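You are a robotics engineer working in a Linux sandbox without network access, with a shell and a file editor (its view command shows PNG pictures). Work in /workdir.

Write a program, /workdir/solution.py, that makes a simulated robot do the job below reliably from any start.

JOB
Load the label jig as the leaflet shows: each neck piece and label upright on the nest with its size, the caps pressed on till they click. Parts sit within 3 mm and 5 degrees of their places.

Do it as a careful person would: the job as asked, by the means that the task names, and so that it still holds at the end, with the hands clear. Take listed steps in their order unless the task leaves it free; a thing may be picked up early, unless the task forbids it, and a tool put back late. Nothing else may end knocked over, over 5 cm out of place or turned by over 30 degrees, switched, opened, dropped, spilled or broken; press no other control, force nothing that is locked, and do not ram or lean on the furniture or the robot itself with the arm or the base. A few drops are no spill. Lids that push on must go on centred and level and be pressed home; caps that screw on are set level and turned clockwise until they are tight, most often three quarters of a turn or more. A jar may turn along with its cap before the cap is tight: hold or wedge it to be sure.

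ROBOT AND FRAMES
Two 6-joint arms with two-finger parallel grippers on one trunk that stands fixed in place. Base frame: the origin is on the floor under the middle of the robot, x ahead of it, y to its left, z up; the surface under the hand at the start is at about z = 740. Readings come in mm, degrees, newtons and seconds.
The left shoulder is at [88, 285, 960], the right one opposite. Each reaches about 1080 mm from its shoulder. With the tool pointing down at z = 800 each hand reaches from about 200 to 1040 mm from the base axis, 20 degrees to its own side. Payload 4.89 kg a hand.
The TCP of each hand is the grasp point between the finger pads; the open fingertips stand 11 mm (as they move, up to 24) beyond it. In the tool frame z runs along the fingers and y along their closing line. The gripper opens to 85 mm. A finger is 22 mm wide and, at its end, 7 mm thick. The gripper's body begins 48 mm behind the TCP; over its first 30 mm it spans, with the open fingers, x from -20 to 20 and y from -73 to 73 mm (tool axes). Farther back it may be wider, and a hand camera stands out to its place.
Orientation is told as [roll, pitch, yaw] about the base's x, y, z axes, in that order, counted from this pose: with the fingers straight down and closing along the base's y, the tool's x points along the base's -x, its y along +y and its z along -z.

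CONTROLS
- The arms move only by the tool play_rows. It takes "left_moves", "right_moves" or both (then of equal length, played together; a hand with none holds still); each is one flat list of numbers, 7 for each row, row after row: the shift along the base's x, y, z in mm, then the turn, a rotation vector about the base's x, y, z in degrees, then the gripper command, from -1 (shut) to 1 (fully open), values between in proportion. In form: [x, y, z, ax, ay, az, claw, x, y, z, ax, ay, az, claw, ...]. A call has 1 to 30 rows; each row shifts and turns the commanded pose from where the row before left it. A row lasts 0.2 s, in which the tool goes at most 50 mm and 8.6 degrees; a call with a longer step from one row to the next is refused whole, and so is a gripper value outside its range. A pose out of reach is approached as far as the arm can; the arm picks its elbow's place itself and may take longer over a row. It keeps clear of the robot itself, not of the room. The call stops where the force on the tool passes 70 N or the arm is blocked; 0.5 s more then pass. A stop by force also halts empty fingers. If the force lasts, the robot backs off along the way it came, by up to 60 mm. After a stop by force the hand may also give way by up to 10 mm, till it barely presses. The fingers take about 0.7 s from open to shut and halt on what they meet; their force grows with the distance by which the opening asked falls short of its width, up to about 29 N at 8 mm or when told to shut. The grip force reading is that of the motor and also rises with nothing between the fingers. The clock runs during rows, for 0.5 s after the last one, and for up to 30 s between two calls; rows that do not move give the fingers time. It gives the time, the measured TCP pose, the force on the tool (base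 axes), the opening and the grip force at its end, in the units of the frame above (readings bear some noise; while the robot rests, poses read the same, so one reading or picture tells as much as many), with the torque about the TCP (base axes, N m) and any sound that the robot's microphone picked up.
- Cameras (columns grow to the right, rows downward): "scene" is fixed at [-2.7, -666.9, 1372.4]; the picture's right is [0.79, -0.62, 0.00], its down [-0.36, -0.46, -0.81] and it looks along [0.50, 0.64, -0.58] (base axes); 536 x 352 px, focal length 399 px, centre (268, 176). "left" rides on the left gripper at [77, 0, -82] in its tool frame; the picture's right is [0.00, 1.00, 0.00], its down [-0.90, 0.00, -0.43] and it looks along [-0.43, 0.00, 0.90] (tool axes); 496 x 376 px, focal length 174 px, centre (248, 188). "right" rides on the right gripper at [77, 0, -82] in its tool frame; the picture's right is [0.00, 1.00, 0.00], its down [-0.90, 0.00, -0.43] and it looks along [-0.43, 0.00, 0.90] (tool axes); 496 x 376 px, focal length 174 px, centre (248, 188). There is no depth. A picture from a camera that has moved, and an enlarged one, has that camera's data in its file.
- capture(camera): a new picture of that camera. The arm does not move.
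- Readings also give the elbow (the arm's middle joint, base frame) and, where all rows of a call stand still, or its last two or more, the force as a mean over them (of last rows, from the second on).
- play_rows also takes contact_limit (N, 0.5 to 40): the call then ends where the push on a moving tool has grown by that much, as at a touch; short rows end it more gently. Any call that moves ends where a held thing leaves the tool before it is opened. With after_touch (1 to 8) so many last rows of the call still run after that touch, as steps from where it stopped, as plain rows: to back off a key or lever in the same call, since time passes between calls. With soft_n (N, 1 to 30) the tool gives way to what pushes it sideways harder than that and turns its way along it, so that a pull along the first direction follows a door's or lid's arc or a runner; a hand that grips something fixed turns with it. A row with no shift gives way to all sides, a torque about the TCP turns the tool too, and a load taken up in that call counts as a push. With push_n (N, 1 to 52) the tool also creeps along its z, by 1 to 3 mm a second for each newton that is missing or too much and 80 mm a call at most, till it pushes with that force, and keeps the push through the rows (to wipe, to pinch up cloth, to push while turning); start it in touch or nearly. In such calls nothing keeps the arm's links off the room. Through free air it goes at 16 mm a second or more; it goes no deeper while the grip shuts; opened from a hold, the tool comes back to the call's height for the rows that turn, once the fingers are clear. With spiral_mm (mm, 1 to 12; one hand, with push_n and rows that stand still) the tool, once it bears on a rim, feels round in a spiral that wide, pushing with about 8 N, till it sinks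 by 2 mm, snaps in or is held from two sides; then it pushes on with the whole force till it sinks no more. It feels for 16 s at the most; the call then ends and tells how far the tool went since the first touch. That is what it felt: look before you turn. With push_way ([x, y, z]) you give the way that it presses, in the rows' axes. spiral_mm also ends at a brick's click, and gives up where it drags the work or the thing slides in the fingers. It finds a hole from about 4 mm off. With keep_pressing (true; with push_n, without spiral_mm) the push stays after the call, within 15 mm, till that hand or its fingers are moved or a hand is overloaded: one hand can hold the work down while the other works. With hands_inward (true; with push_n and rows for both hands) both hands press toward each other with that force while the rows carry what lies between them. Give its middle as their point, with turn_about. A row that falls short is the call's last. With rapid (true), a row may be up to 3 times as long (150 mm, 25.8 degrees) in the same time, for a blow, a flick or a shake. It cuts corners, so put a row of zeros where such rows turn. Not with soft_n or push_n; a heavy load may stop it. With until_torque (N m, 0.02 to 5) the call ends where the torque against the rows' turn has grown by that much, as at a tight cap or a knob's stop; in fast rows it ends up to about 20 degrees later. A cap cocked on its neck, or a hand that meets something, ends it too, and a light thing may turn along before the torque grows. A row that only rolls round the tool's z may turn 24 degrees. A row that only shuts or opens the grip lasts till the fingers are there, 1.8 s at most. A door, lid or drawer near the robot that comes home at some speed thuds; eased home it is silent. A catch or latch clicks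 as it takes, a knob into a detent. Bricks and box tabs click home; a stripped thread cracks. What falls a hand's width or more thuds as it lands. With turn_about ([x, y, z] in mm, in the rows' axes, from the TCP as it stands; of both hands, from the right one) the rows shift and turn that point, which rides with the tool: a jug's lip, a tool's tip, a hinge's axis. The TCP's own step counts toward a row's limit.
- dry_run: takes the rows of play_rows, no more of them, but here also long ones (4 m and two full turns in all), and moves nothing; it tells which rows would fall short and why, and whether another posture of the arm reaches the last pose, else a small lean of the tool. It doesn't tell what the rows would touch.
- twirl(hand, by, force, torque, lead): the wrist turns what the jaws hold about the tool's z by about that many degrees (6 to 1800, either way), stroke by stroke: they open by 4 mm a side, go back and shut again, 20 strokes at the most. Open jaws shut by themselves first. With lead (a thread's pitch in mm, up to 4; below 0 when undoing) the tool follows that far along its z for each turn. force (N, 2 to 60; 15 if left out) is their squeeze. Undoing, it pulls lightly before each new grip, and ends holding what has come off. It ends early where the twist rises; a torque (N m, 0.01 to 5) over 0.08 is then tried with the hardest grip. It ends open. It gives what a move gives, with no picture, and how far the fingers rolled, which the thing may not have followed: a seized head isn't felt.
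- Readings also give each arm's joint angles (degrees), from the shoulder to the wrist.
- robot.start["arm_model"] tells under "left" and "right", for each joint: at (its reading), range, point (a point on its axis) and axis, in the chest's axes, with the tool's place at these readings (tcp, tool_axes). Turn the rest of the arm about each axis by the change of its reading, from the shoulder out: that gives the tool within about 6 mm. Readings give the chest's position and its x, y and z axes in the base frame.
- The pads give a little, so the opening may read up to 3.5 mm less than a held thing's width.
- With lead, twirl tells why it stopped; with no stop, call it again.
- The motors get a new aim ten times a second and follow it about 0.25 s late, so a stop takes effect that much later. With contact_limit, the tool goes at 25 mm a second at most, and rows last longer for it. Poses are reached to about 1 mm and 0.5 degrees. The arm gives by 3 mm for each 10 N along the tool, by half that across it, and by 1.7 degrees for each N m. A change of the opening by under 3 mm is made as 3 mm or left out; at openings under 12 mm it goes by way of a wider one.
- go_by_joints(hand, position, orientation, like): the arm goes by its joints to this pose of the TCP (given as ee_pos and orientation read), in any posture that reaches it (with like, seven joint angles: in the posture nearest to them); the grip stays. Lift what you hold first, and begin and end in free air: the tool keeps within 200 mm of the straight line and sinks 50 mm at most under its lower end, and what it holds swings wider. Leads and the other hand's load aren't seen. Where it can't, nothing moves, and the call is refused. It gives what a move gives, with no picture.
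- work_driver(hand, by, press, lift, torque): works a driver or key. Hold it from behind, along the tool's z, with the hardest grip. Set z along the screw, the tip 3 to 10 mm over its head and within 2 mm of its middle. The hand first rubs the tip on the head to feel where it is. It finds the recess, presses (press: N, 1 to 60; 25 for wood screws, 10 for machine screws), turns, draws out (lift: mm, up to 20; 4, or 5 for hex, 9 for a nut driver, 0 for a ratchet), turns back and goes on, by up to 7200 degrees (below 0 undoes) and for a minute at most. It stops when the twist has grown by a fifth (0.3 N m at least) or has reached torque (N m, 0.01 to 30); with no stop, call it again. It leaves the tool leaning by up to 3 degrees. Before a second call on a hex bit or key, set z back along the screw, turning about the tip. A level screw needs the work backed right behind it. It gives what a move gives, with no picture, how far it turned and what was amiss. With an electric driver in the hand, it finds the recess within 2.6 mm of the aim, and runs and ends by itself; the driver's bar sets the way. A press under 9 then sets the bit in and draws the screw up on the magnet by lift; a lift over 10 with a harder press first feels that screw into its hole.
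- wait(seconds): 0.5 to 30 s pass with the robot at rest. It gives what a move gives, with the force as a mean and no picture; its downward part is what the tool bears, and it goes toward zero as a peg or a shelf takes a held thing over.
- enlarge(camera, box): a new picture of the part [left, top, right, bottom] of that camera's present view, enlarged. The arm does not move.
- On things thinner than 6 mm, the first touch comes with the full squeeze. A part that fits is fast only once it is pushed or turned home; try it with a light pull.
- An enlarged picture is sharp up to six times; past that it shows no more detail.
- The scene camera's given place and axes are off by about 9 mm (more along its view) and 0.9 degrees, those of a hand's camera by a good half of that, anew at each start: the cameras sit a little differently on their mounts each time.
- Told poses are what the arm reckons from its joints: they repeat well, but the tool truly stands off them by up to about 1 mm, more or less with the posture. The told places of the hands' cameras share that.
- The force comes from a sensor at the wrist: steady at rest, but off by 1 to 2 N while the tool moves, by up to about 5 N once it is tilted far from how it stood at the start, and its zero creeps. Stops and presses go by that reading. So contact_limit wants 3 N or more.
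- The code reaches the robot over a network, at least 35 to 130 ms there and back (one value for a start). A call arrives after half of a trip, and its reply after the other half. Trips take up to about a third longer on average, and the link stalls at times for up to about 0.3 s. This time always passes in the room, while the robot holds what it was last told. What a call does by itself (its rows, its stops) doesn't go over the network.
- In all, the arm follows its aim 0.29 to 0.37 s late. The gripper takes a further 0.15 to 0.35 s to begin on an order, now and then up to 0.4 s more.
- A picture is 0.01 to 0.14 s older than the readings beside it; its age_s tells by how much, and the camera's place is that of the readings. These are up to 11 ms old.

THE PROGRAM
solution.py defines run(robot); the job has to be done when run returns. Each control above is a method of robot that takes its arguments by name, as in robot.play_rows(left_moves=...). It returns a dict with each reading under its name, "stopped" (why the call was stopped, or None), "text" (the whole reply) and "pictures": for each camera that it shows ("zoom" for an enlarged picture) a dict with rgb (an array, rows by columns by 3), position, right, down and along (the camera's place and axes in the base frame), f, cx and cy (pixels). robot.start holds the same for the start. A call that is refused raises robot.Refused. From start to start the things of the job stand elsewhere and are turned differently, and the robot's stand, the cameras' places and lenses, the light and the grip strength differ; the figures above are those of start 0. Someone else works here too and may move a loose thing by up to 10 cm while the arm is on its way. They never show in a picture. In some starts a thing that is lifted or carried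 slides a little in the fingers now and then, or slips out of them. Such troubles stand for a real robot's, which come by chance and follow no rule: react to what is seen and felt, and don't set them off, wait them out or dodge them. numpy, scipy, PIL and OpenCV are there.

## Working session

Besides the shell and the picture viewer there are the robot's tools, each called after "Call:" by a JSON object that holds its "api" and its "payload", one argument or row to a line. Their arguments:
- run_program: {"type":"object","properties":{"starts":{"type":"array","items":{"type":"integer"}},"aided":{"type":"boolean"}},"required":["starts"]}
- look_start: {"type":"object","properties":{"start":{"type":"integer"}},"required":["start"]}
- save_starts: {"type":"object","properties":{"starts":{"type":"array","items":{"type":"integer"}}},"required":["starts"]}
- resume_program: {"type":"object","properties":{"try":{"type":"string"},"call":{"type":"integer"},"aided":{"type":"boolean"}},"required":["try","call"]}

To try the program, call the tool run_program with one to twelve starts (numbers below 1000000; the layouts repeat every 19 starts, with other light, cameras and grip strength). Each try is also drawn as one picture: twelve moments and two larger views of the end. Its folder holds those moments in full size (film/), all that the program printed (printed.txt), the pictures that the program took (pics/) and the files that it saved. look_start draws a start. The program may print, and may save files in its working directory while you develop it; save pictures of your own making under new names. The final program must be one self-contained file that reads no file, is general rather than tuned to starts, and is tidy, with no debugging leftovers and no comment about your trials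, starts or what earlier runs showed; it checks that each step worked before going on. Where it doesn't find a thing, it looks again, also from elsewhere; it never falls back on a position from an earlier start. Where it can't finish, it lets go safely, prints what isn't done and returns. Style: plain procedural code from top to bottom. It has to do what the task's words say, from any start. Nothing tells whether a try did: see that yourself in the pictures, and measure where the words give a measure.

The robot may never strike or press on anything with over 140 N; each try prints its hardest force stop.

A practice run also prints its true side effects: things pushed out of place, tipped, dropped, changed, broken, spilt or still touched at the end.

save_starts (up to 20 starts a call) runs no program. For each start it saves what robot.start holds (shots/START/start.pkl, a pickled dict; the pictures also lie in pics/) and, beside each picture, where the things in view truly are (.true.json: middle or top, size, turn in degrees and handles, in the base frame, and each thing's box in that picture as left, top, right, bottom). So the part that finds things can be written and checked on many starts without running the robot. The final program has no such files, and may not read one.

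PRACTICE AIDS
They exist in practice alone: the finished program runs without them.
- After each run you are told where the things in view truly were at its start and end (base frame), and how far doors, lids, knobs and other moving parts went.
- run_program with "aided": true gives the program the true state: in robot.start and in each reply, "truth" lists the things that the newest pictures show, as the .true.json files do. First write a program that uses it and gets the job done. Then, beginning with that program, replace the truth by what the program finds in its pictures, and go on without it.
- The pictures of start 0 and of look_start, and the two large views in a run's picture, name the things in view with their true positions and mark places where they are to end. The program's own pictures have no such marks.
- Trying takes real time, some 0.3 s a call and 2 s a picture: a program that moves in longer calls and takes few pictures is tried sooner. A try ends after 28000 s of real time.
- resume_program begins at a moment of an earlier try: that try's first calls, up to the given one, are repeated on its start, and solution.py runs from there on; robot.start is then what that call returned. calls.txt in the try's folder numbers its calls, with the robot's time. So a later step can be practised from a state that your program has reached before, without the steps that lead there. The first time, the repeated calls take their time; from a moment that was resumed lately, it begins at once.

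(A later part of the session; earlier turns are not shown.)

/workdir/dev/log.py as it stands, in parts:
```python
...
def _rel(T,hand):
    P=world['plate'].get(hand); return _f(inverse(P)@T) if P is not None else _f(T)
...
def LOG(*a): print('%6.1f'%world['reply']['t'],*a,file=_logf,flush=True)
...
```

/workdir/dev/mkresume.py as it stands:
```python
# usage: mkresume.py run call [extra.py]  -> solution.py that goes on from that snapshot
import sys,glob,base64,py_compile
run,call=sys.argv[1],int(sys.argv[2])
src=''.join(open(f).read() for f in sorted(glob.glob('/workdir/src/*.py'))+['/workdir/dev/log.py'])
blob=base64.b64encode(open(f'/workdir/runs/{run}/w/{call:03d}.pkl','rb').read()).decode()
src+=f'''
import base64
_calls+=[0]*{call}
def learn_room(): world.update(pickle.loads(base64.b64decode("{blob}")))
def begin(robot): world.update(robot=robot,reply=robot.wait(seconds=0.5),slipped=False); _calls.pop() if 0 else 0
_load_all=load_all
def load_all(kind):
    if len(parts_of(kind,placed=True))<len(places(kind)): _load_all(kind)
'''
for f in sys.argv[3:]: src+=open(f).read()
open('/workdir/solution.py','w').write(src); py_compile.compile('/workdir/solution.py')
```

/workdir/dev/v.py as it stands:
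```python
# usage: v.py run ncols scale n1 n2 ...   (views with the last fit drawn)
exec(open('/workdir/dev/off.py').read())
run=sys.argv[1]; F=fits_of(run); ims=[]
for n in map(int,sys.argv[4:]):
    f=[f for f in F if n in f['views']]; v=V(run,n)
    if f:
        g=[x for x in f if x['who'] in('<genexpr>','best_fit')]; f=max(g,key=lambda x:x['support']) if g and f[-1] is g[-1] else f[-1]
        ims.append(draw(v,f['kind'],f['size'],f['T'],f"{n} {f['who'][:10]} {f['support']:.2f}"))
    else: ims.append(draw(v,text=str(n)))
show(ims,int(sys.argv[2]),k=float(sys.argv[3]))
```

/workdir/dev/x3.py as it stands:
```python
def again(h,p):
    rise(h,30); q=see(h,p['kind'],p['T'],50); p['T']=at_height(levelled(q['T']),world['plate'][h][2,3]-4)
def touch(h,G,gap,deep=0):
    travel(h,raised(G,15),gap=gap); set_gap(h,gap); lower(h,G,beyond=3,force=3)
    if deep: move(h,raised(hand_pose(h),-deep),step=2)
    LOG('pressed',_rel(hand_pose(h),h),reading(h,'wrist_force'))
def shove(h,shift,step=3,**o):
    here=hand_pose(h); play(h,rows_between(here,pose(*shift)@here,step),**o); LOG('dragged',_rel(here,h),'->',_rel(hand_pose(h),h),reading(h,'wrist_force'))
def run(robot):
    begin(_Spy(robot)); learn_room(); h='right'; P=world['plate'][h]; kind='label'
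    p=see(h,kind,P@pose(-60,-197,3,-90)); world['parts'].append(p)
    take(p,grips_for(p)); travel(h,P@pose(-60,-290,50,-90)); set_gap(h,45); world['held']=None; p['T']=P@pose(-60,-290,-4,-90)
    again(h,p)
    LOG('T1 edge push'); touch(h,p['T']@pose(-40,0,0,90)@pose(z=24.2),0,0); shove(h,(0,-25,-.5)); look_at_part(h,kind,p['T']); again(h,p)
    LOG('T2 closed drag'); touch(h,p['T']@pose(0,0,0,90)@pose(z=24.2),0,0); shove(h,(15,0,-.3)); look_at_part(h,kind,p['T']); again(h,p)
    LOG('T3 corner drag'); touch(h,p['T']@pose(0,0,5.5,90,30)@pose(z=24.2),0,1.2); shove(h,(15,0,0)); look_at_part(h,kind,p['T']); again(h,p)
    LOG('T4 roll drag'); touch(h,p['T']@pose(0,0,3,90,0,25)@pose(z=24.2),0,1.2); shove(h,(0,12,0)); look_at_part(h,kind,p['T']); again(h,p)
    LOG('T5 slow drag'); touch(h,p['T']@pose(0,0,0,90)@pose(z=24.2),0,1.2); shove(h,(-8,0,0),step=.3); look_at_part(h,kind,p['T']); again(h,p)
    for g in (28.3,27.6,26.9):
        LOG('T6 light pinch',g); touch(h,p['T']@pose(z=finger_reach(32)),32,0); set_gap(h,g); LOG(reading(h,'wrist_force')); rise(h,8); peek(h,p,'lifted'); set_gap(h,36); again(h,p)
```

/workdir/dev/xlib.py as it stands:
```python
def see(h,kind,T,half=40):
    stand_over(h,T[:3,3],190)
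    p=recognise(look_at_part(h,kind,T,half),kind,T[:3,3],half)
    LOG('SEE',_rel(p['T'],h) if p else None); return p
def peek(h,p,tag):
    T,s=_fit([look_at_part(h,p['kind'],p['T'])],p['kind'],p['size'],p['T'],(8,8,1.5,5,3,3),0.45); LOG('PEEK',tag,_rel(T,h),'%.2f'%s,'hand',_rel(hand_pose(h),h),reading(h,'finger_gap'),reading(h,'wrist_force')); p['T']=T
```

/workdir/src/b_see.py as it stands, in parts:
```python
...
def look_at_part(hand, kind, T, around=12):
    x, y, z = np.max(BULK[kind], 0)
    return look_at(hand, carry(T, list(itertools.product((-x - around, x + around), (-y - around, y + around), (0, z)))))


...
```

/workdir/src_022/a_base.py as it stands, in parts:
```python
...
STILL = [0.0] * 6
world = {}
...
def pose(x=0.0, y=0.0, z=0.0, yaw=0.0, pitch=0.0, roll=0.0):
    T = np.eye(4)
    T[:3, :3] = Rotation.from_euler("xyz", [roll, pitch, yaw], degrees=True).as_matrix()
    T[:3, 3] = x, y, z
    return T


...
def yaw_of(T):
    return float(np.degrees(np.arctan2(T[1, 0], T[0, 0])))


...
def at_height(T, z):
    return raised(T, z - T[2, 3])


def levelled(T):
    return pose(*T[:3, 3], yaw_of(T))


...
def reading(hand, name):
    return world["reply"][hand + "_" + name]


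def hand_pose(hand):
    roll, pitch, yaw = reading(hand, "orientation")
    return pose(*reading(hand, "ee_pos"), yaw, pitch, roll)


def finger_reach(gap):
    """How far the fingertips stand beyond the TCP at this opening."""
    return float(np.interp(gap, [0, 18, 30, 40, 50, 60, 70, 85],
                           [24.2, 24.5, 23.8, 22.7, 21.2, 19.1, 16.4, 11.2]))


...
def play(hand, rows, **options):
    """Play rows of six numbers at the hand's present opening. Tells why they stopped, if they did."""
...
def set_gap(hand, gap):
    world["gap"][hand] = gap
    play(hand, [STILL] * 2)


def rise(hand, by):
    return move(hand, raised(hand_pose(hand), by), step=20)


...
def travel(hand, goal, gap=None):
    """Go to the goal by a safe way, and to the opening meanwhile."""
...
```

```bash
cd /workdir && r=$(ls runs | tail -1); cut -c1-150 runs/$r/log.txt | grep -v -E "best|recognise"; python3 dev/v.py $r 5 0.55 $(ls runs/$r/v | sed 's/.pkl//;s/^0*//')
```

```text
 440.4 SEE -60.3 -196.8 2.9 -90.1 -0.8 -1.2
 440.4 take ('label', 'S') call 465
 444.4    fit look_again [2] label S | -60.0 -196.7 2.7 -90.0 0.5 -0.0 | d -0.1 0.3 -0.2 0.2 1.3 1.1 | s 1.00
 447.6    lower -60.0 -196.7 22.6 90.0 -0.0 0.0 -> 0.1 err -0.2 0.1 0.1 -0.1 -0.0 -0.1 [0.0, 0.0, 0.3] [0.01, -0.01, 0.0] 
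 449.3    gap 25 28.0 18.8
 458.3    gap 45 44.8 0.0
 463.1 SEE -60.4 -291.1 -4.0 90.0 0.1 1.7
 463.1 T1 edge push
 470.4    gap 0 0.0 25.5
 473.0    lower -60.3 -331.1 20.2 -180.0 -0.0 0.0 -> 13.8 err 0.6 1.6 13.8 -30.2 0.1 -0.1 [-0.5, -0.5, 0.2] [0.07, -0.07, -0.03] 
 473.0 pressed -60.9 -332.7 34.0 149.8 0.1 -0.1 [-0.5, -0.5, 0.2]
 475.5 dragged -60.9 -332.7 34.0 149.8 0.1 -0.1 -> -60.5 -357.5 33.4 149.8 0.1 -0.1 [-0.3, 0.1, 0.1]
 476.9 SEE None
```

```bash
cd /workdir && python3 - <<'E'
s=open('dev/x3.py').read()
s=s.replace("p['T']=at_height(levelled(q['T']),world['plate'][h][2,3]-4)","p['T']=at_height(levelled(q['T']),world['plate'][h][2,3]-4); p['T']=p['T']@pose(yaw=180*(yaw_of(p['T'])>0))")
s=s.replace("travel(h,P@pose(-60,-290,50,-90))","travel(h,P@pose(-60,-290,50,yaw_of(hand_pose(h))))")
open('dev/x3.py','w').write(s)
E
python3 dev/mkresume.py 022_start2 460 dev/xlib.py dev/x3.py
```

```text
(no output)
```

Call:
{"api": "resume_program", "payload": {
  "try": "022_start2",
  "call": 460
}}

```text
start 2: the program ran to its end; ended at 569 s after 117 calls; force stops 0; side effects: none; picture: runs/027_start2/film.png
truly, at the start (base frame, mm): label jig plate middle [445.0, -150.0, 757.0], turned -90.0 degrees; silicone pad middle [368.0, 214.0, 752.0], turned -90.0 degrees; small neck piece middle [535.0, 77.0, 756.0], turned -90.0 degrees; small neck label middle [385.0, -347.0, 755.0], turned -90.0 degrees; silicone pad middle [368.0, 76.0, 752.0], turned -90.0 degrees; medium neck piece middle [452.0, 77.0, 756.0], turned -90.0 degrees; medium neck label middle [525.0, -347.0, 755.0], turned -90.0 degrees; silicone pad middle [248.0, 249.0, 752.0], turned -90.0 degrees; large neck piece middle [535.0, 213.0, 756.0], turned -90.0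 degrees; large neck label middle [315.0, -347.0, 755.0], turned -90.0 degrees; silicone pad middle [282.0, 76.0, 752.0], turned -90.0 degrees; extra large neck piece middle [452.0, 213.0, 756.0], turned -90.0 degrees; extra large neck label middle [455.0, -347.0, 755.0], turned -90.0 degrees; window guide middle [410.0, -475.0, 765.0], turned 0.0 degrees; window guide middle [410.0, -550.0, 765.0], turned 0.0 degrees; clamp cap middle [570.0, -372.0, 756.0], turned 49.0 degrees
truly, at the end (base frame, mm): label jig plate middle [445.0, -150.0, 757.0], turned -90.0 degrees; silicone pad middle [407.0, -89.0, 756.0], turned -90.0 degrees; small neck piece middle [497.0, -90.0, 761.0], turned -90.0 degrees; small neck label middle [392.0, -441.0, 748.0], turned -90.0 degrees; silicone pad middle [497.0, -90.0, 756.0], turned -90.0 degrees; medium neck piece middle [497.0, -209.0, 761.0], turned -90.0 degrees; medium neck label middle [530.0, -347.0, 755.0], turned -90.0 degrees; silicone pad middle [407.0, -210.0, 756.0], turned -90.0 degrees; large neck piece middle [407.0, -90.0, 761.0], turned -90.0 degrees; large neck label middle [320.0, -346.0, 755.0], turned -90.0 degrees; silicone pad middle [497.0, -209.0, 756.0], turned -90.0 degrees; extra large neck piece middle [408.0, -210.0, 761.0], turned -90.0 degrees; extra large neck label middle [460.0, -347.0, 755.0], turned -90.0 degrees; window guide middle [496.0, -149.0, 772.0], turned 90.0 degrees; window guide middle [407.0, -149.0, 772.0], turned 90.0 degrees; clamp cap middle [496.0, -274.0, 773.0], turned 50.0 degrees
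```

```bash
cd /workdir && r=$(ls runs | tail -1); cut -c1-150 runs/$r/log.txt | grep -v -E "best|recognise"; python3 dev/v.py $r 5 0.55 $(ls runs/$r/v | sed 's/.pkl//;s/^0*//')
```

```text
 440.4 SEE -60.3 -196.8 2.9 -90.1 -0.8 -1.5
 440.4 take ('label', 'S') call 465
 444.4    fit look_again [2] label S | -60.0 -196.7 2.7 -90.0 0.5 -0.1 | d -0.1 0.3 -0.2 0.2 1.3 1.4 | s 1.00
 447.6    lower -60.0 -196.7 22.6 90.0 -0.0 0.0 -> 0.5 err 0.3 0.4 0.5 -0.1 -0.0 -0.1 [-0.2, -0.4, 0.0] [0.06, -0.03, 0.01] 
 449.3    gap 25 28.0 18.6
 454.1    gap 45 44.8 0.1
 458.9 SEE -58.4 -290.7 -3.9 -90.0 0.1 -1.8
 458.9 T1 edge push
 461.8    gap 0 0.0 25.2
 464.4    lower -58.4 -250.7 20.2 -0.0 -0.0 0.0 -> -0.9 err 0.4 -0.1 -0.9 -0.0 0.0 0.1 [0.2, 0.4, 0.3] [-0.07, 0.05, -0.02] stopped in row 10 (right h
 464.4 pressed -58.0 -250.8 19.3 -0.0 0.0 0.1 [0.2, 0.4, 0.3]
 466.9 dragged -58.0 -250.8 19.3 -0.0 0.0 0.1 -> -58.1 -276.1 19.4 -0.0 0.0 0.1 [0.1, 2.1, 4.3]
 469.9 SEE -58.6 -291.1 -4.0 -90.0 0.2 -3.6
 469.9 T2 closed drag
 472.9    gap 0 0.0 26.3
 475.4    lower -58.6 -291.1 20.2 -0.0 -0.0 0.0 -> -0.4 err 0.3 -0.9 -0.4 0.0 -0.1 -0.1 [-0.1, 0.2, 0.4] [-0.03, -0.08, -0.02] stopped in row 10 (righ
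 475.4 pressed -58.2 -292.0 19.8 -0.0 -0.1 -0.1 [-0.1, 0.2, 0.4]
 477.3 dragged -58.2 -292.0 19.8 -0.0 -0.1 -0.1 -> -43.0 -291.8 19.7 -0.0 -0.1 -0.1 [-0.2, 0.2, 0.4]
 480.4 SEE -58.5 -291.1 -4.2 -90.1 -0.3 -3.9
 480.4 T3 corner drag
 483.7    gap 0 0.0 26.9
 486.1    lower -46.4 -291.1 22.5 -0.1 30.0 0.0 -> -0.3 err 0.8 0.0 0.1 -0.2 0.0 -0.1 [0.0, 0.2, 0.1] [0.01, -0.03, 0.01] stopped in row 9 (right hand
 487.2 pressed -45.5 -291.1 22.1 -0.3 30.1 -0.2 [-0.8, 0.3, 2.8]
 488.9 dragged -45.5 -291.1 22.1 -0.3 30.1 -0.2 -> -32.0 -291.1 21.7 -0.3 30.3 -0.2 [-3.8, 0.3, 3.8]
 492.3 SEE -53.5 -290.7 -3.8 -90.3 -0.0 -1.3
 492.3 T4 roll drag
 495.7    gap 0 0.0 26.3
 498.1    lower -53.6 -301.0 20.9 -0.3 -0.0 25.0 -> -1.5 err -0.1 -1.4 -1.0 -0.3 -0.1 0.0 [-0.7, -0.5, -0.8] [0.12, -0.14, -0.08] stopped in row 9 (ri
 499.2 pressed -53.6 -301.8 19.2 -0.6 -0.0 25.0 [-0.9, 0.5, 1.5]
 500.7 dragged -53.6 -301.8 19.2 -0.6 -0.0 25.0 -> -53.6 -290.5 19.3 -0.6 -0.0 25.0 [0.7, -1.4, 1.5]
 504.2 SEE -53.6 -290.8 -4.1 -90.3 -0.4 -3.7
 504.2 T5 slow drag
 507.1    gap 0 0.0 26.6
 509.5    lower -53.6 -290.8 20.2 -0.3 -0.0 0.0 -> -0.4 err 0.2 0.4 -0.4 0.0 -0.2 0.2 [0.6, -0.6, 0.5] [0.08, 0.02, -0.01] stopped in row 9 (right han
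 510.6 pressed -53.3 -290.4 19.7 -0.2 -0.2 0.1 [-0.1, -0.5, 3.2]
 516.6 dragged -53.3 -290.4 19.7 -0.2 -0.2 0.1 -> -60.1 -290.2 19.7 -0.2 -0.3 0.1 [1.0, -0.9, 3.5]
 519.7 SEE -53.8 -290.6 -4.1 -90.2 0.2 -3.6
 519.7 T6 light pinch 28.3
 524.7    gap 32 32.0 0.1
 527.3    lower -53.8 -290.6 19.6 -90.2 -0.0 0.0 -> -1.1 err -0.5 0.5 -1.1 -0.2 -0.0 0.0 [0.3, -0.2, -0.1] [0.02, 0.04, -0.02] stopped in row 10 (righ
 527.3 pressed -53.2 -290.2 18.5 -90.4 -0.0 0.0 [0.3, -0.2, -0.1]
 528.4    gap 28.3 28.0 0.1
 528.4 [0.3, 0.5, 1.1]
 529.5 PEEK lifted -53.7 -290.5 -4.2 -90.3 -0.2 -0.1 1.00 hand -53.0 -290.0 26.7 -90.4 -0.0 0.0 28.0 [-0.7, -0.1, -0.5]
 531.1    gap 36 36.0 0.2
 536.1 SEE -53.6 -290.9 -4.2 -90.3 -0.2 -3.7
 536.1 T6 light pinch 27.6
 541.0    gap 32 32.5 0.1
 543.4    lower -53.6 -290.9 19.6 -90.3 -0.0 0.0 -> -1.0 err -0.4 0.2 -1.0 -0.0 -0.0 0.0 [-0.3, 0.4, 0.5] [-0.08, -0.09, -0.02] stopped in row 9 (righ
 543.4 pressed -53.3 -290.5 18.6 -90.3 -0.0 0.0 [-0.3, 0.4, 0.5]
 544.7    gap 27.6 27.5 0.4
 544.7 [-0.3, 0.4, 2.3]
 545.8 PEEK lifted -53.4 -290.7 -4.2 -90.3 -0.2 -0.1 1.00 hand -53.6 -290.5 26.8 -90.3 -0.1 0.0 27.2 [0.0, 0.2, 0.0]
 547.4    gap 36 36.5 0.0
 552.4 SEE -53.7 -290.8 -3.9 -90.3 0.1 0.0
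 552.4 T6 light pinch 26.9
 557.3    gap 32 32.5 0.1
 559.9    lower -53.7 -290.8 19.6 -90.3 -0.0 0.0 -> -1.0 err -0.1 0.5 -1.0 0.2 0.2 -0.1 [0.5, -0.1, 1.0] [0.0, 0.04, 0.0] stopped in row 10 (right han
 559.9 pressed -53.2 -290.7 18.6 -90.1 0.2 -0.1 [0.5, -0.1, 1.0]
 561.4    gap 26.9 27.2 0.0
 561.4 [-0.3, -0.1, 1.6]
 562.5 PEEK lifted -53.3 -291.0 -4.2 -90.3 -0.1 -0.1 1.00 hand -53.5 -290.8 26.7 -90.1 0.2 -0.1 27.2 [0.5, -0.8, -0.3]
 563.9    gap 36 36.5 0.1
 568.9 SEE -53.5 -290.9 -4.0 -90.2 0.9 -2.2
```

```bash
cd /workdir
python3 - <<'E'
s=open('dev/x3.py').read()
s=s[:s.index("    LOG('T1")]+'''
    for pitch in (0,8,30):
        LOG('T7 side push',pitch); lean=np.sin(np.radians(pitch))
        touch(h,p['T']@pose(0,0,0,90)@pose(-20-11*np.cos(np.radians(pitch)),0,11*lean,0,pitch)@pose(z=24.2),0,0); shove(h,(14,0,-.6),step=1.5); look_at_part(h,kind,p['T']); again(h,p)
    LOG('T8 inner push'); touch(h,p['T']@pose(0,0,0,90)@pose(0,-33,0,0,0,6)@pose(0,40,finger_reach(80)),80,0); shove(h,(0,12,-.6),step=1.5); look_at_part(h,kind,p['T']); again(h,p)
    for push in (25,45):
        LOG('T9 preload',push); touch(h,p['T']@pose(z=finger_reach(32)),32,0); play(h,[STILL]*8,push_n=push); world['gap'][h]=25; play(h,[STILL]*8,push_n=push); LOG(reading(h,'finger_gap'),reading(h,'gripper_force'),_rel(hand_pose(h),h))
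        rise(h,22); LOG(reading(h,'finger_gap')); peek(h,p,'lifted'); set_gap(h,36); again(h,p)
'''
open('dev/x3.py','w').write(s)
E
python3 dev/mkresume.py 022_start2 460 dev/xlib.py dev/x3.py
```

```text
(no output)
```

Call:
{"api": "resume_program", "payload": {
  "try": "022_start2",
  "call": 460
}}

```text
start 2: the program ran to its end; ended at 544 s after 92 calls; force stops 0; side effects: none; picture: runs/028_start2/film.png
truly, at the start (base frame, mm): label jig plate middle [445.0, -150.0, 757.0], turned -90.0 degrees; silicone pad middle [368.0, 214.0, 752.0], turned -90.0 degrees; small neck piece middle [535.0, 77.0, 756.0], turned -90.0 degrees; small neck label middle [385.0, -347.0, 755.0], turned -90.0 degrees; silicone pad middle [368.0, 76.0, 752.0], turned -90.0 degrees; medium neck piece middle [452.0, 77.0, 756.0], turned -90.0 degrees; medium neck label middle [525.0, -347.0, 755.0], turned -90.0 degrees; silicone pad middle [248.0, 249.0, 752.0], turned -90.0 degrees; large neck piece middle [535.0, 213.0, 756.0], turned -90.0 degrees; large neck label middle [315.0, -347.0, 755.0], turned -90.0 degrees; silicone pad middle [282.0, 76.0, 752.0], turned -90.0 degrees; extra large neck piece middle [452.0, 213.0, 756.0], turned -90.0 degrees; extra large neck label middle [455.0, -347.0, 755.0], turned -90.0 degrees; window guide middle [410.0, -475.0, 765.0], turned 0.0 degrees; window guide middle [410.0, -550.0, 765.0], turned 0.0 degrees; clamp cap middle [570.0, -372.0, 756.0], turned 49.0 degrees
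truly, at the end (base frame, mm): label jig plate middle [445.0, -150.0, 757.0], turned -90.0 degrees; silicone pad middle [407.0, -89.0, 756.0], turned -90.0 degrees; small neck piece middle [497.0, -90.0, 761.0], turned -90.0 degrees; small neck label middle [413.0, -439.0, 748.0], turned -90.0 degrees; silicone pad middle [497.0, -90.0, 756.0], turned -90.0 degrees; medium neck piece middle [497.0, -209.0, 761.0], turned -90.0 degrees; medium neck label middle [525.0, -347.0, 755.0], turned -90.0 degrees; silicone pad middle [407.0, -210.0, 756.0], turned -90.0 degrees; large neck piece middle [407.0, -90.0, 761.0], turned -90.0 degrees; large neck label middle [315.0, -347.0, 755.0], turned -90.0 degrees; silicone pad middle [497.0, -209.0, 756.0], turned -90.0 degrees; extra large neck piece middle [408.0, -210.0, 761.0], turned -90.0 degrees; extra large neck label middle [455.0, -347.0, 755.0], turned -90.0 degrees; window guide middle [496.0, -149.0, 772.0], turned 90.0 degrees; window guide middle [407.0, -149.0, 772.0], turned 90.0 degrees; clamp cap middle [496.0, -274.0, 773.0], turned 50.0 degrees
```

```bash
cd /workdir && r=$(ls runs | tail -1); cut -c1-150 runs/$r/log.txt | grep -v -E "best|recognise|lower|gap"; python3 dev/v.py $r 5 0.55 $(ls runs/$r/v | sed 's/.pkl//;s/^0*//')
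```

```text
 440.4 SEE -60.3 -196.8 2.9 -90.1 -0.8 -1.2
 440.4 take ('label', 'S') call 465
 444.4    fit look_again [2] label S | -60.0 -196.7 2.7 -90.0 0.5 -0.0 | d -0.1 0.3 -0.2 0.2 1.3 1.1 | s 1.00
 458.8 SEE -59.0 -289.7 -4.1 -89.9 0.4 -1.8
 458.8 T7 side push 0
 464.4 pressed -90.5 -289.7 19.1 0.3 -0.2 0.0 [0.2, 0.2, 0.0]
 467.1 dragged -90.5 -289.7 19.1 0.3 -0.2 0.0 -> -76.3 -290.0 19.1 0.3 -0.2 0.0 [-0.5, 0.0, 3.2]
 470.3 SEE -50.3 -290.2 -3.9 -89.7 0.4 -1.7
 470.3 T7 side push 8
 476.0 pressed -77.9 -290.4 20.7 0.3 7.8 0.1 [0.1, -0.2, 0.4]
 478.7 dragged -77.9 -290.4 20.7 0.3 7.8 0.1 -> -63.5 -291.1 20.7 0.3 7.7 0.0 [-0.7, 0.1, 2.3]
 481.9 SEE -40.8 -290.0 -4.0 -89.7 0.1 -1.7
 481.9 T7 side push 30
 487.8 pressed -58.1 -289.4 21.7 0.3 29.8 0.1 [0.8, -0.4, 0.2]
 490.5 dragged -58.1 -289.4 21.7 0.3 29.8 0.1 -> -44.6 -289.4 21.5 0.4 30.1 0.1 [-3.3, -1.2, 4.2]
 493.9 SEE -31.8 -289.8 -4.0 -89.8 -0.4 -1.6
 493.9 T8 inner push
 499.6 pressed -32.1 -284.3 12.3 -0.1 -0.0 5.9 [-0.3, 0.1, 0.8]
 502.1 dragged -32.1 -284.3 12.3 -0.1 -0.0 5.9 -> -32.0 -273.0 12.4 -0.1 -0.0 5.7 [-1.1, -1.5, 3.5]
 505.1 SEE -31.8 -288.8 -4.1 -89.9 -0.4 -2.3
 505.1 T9 preload 25
 512.5 pressed -31.3 -287.9 18.8 -90.1 -0.0 0.0 [-0.1, 0.8, 0.3]
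 515.3    play {'push_n': 25} None [] [415.6, -438.3, 770.5] [-2.1, 1.7, 22.5]
 516.4    play {'push_n': 25} stopped in row 2 (right hand): the held thing left the tool; the commanded pose is now the measured one [] [414.6, -438.
 516.4 23.5 0.1 -31.1 -288.4 19.7 -90.0 0.1 -0.1
 517.7 23.5
 517.7 PEEK lifted -31.6 -288.7 -4.1 -89.8 -0.3 0.2 1.00 hand -31.0 -288.4 40.7 -90.0 0.1 0.1 23.5 [-0.2, -0.4, 0.0]
 524.3 SEE -32.1 -288.9 -3.9 -89.8 1.0 -1.7
 524.3 T9 preload 45
 531.7 pressed -32.2 -288.5 18.9 -89.8 -0.0 0.1 [-0.2, 0.0, 0.7]
 534.6    play {'push_n': 45} None [] [414.6, -438.7, 771.3] [-0.1, 2.7, 38.5]
 536.6    play {'push_n': 45} stopped in row 5 (right hand): the held thing left the tool; the commanded pose is now the measured one [] [415.9, -439.
 536.6 21.2 0.3 -29.8 -289.4 19.5 -89.8 -0.0 -0.2
 538.0 25.2
 538.0 PEEK lifted -31.4 -288.8 -4.3 -89.8 -0.3 0.0 1.00 hand -30.9 -289.0 40.5 -89.8 -0.0 0.0 25.2 [0.0, 0.3, 0.3]
 544.3 SEE -31.7 -288.7 -4.0 -89.8 0.2 -0.5
```

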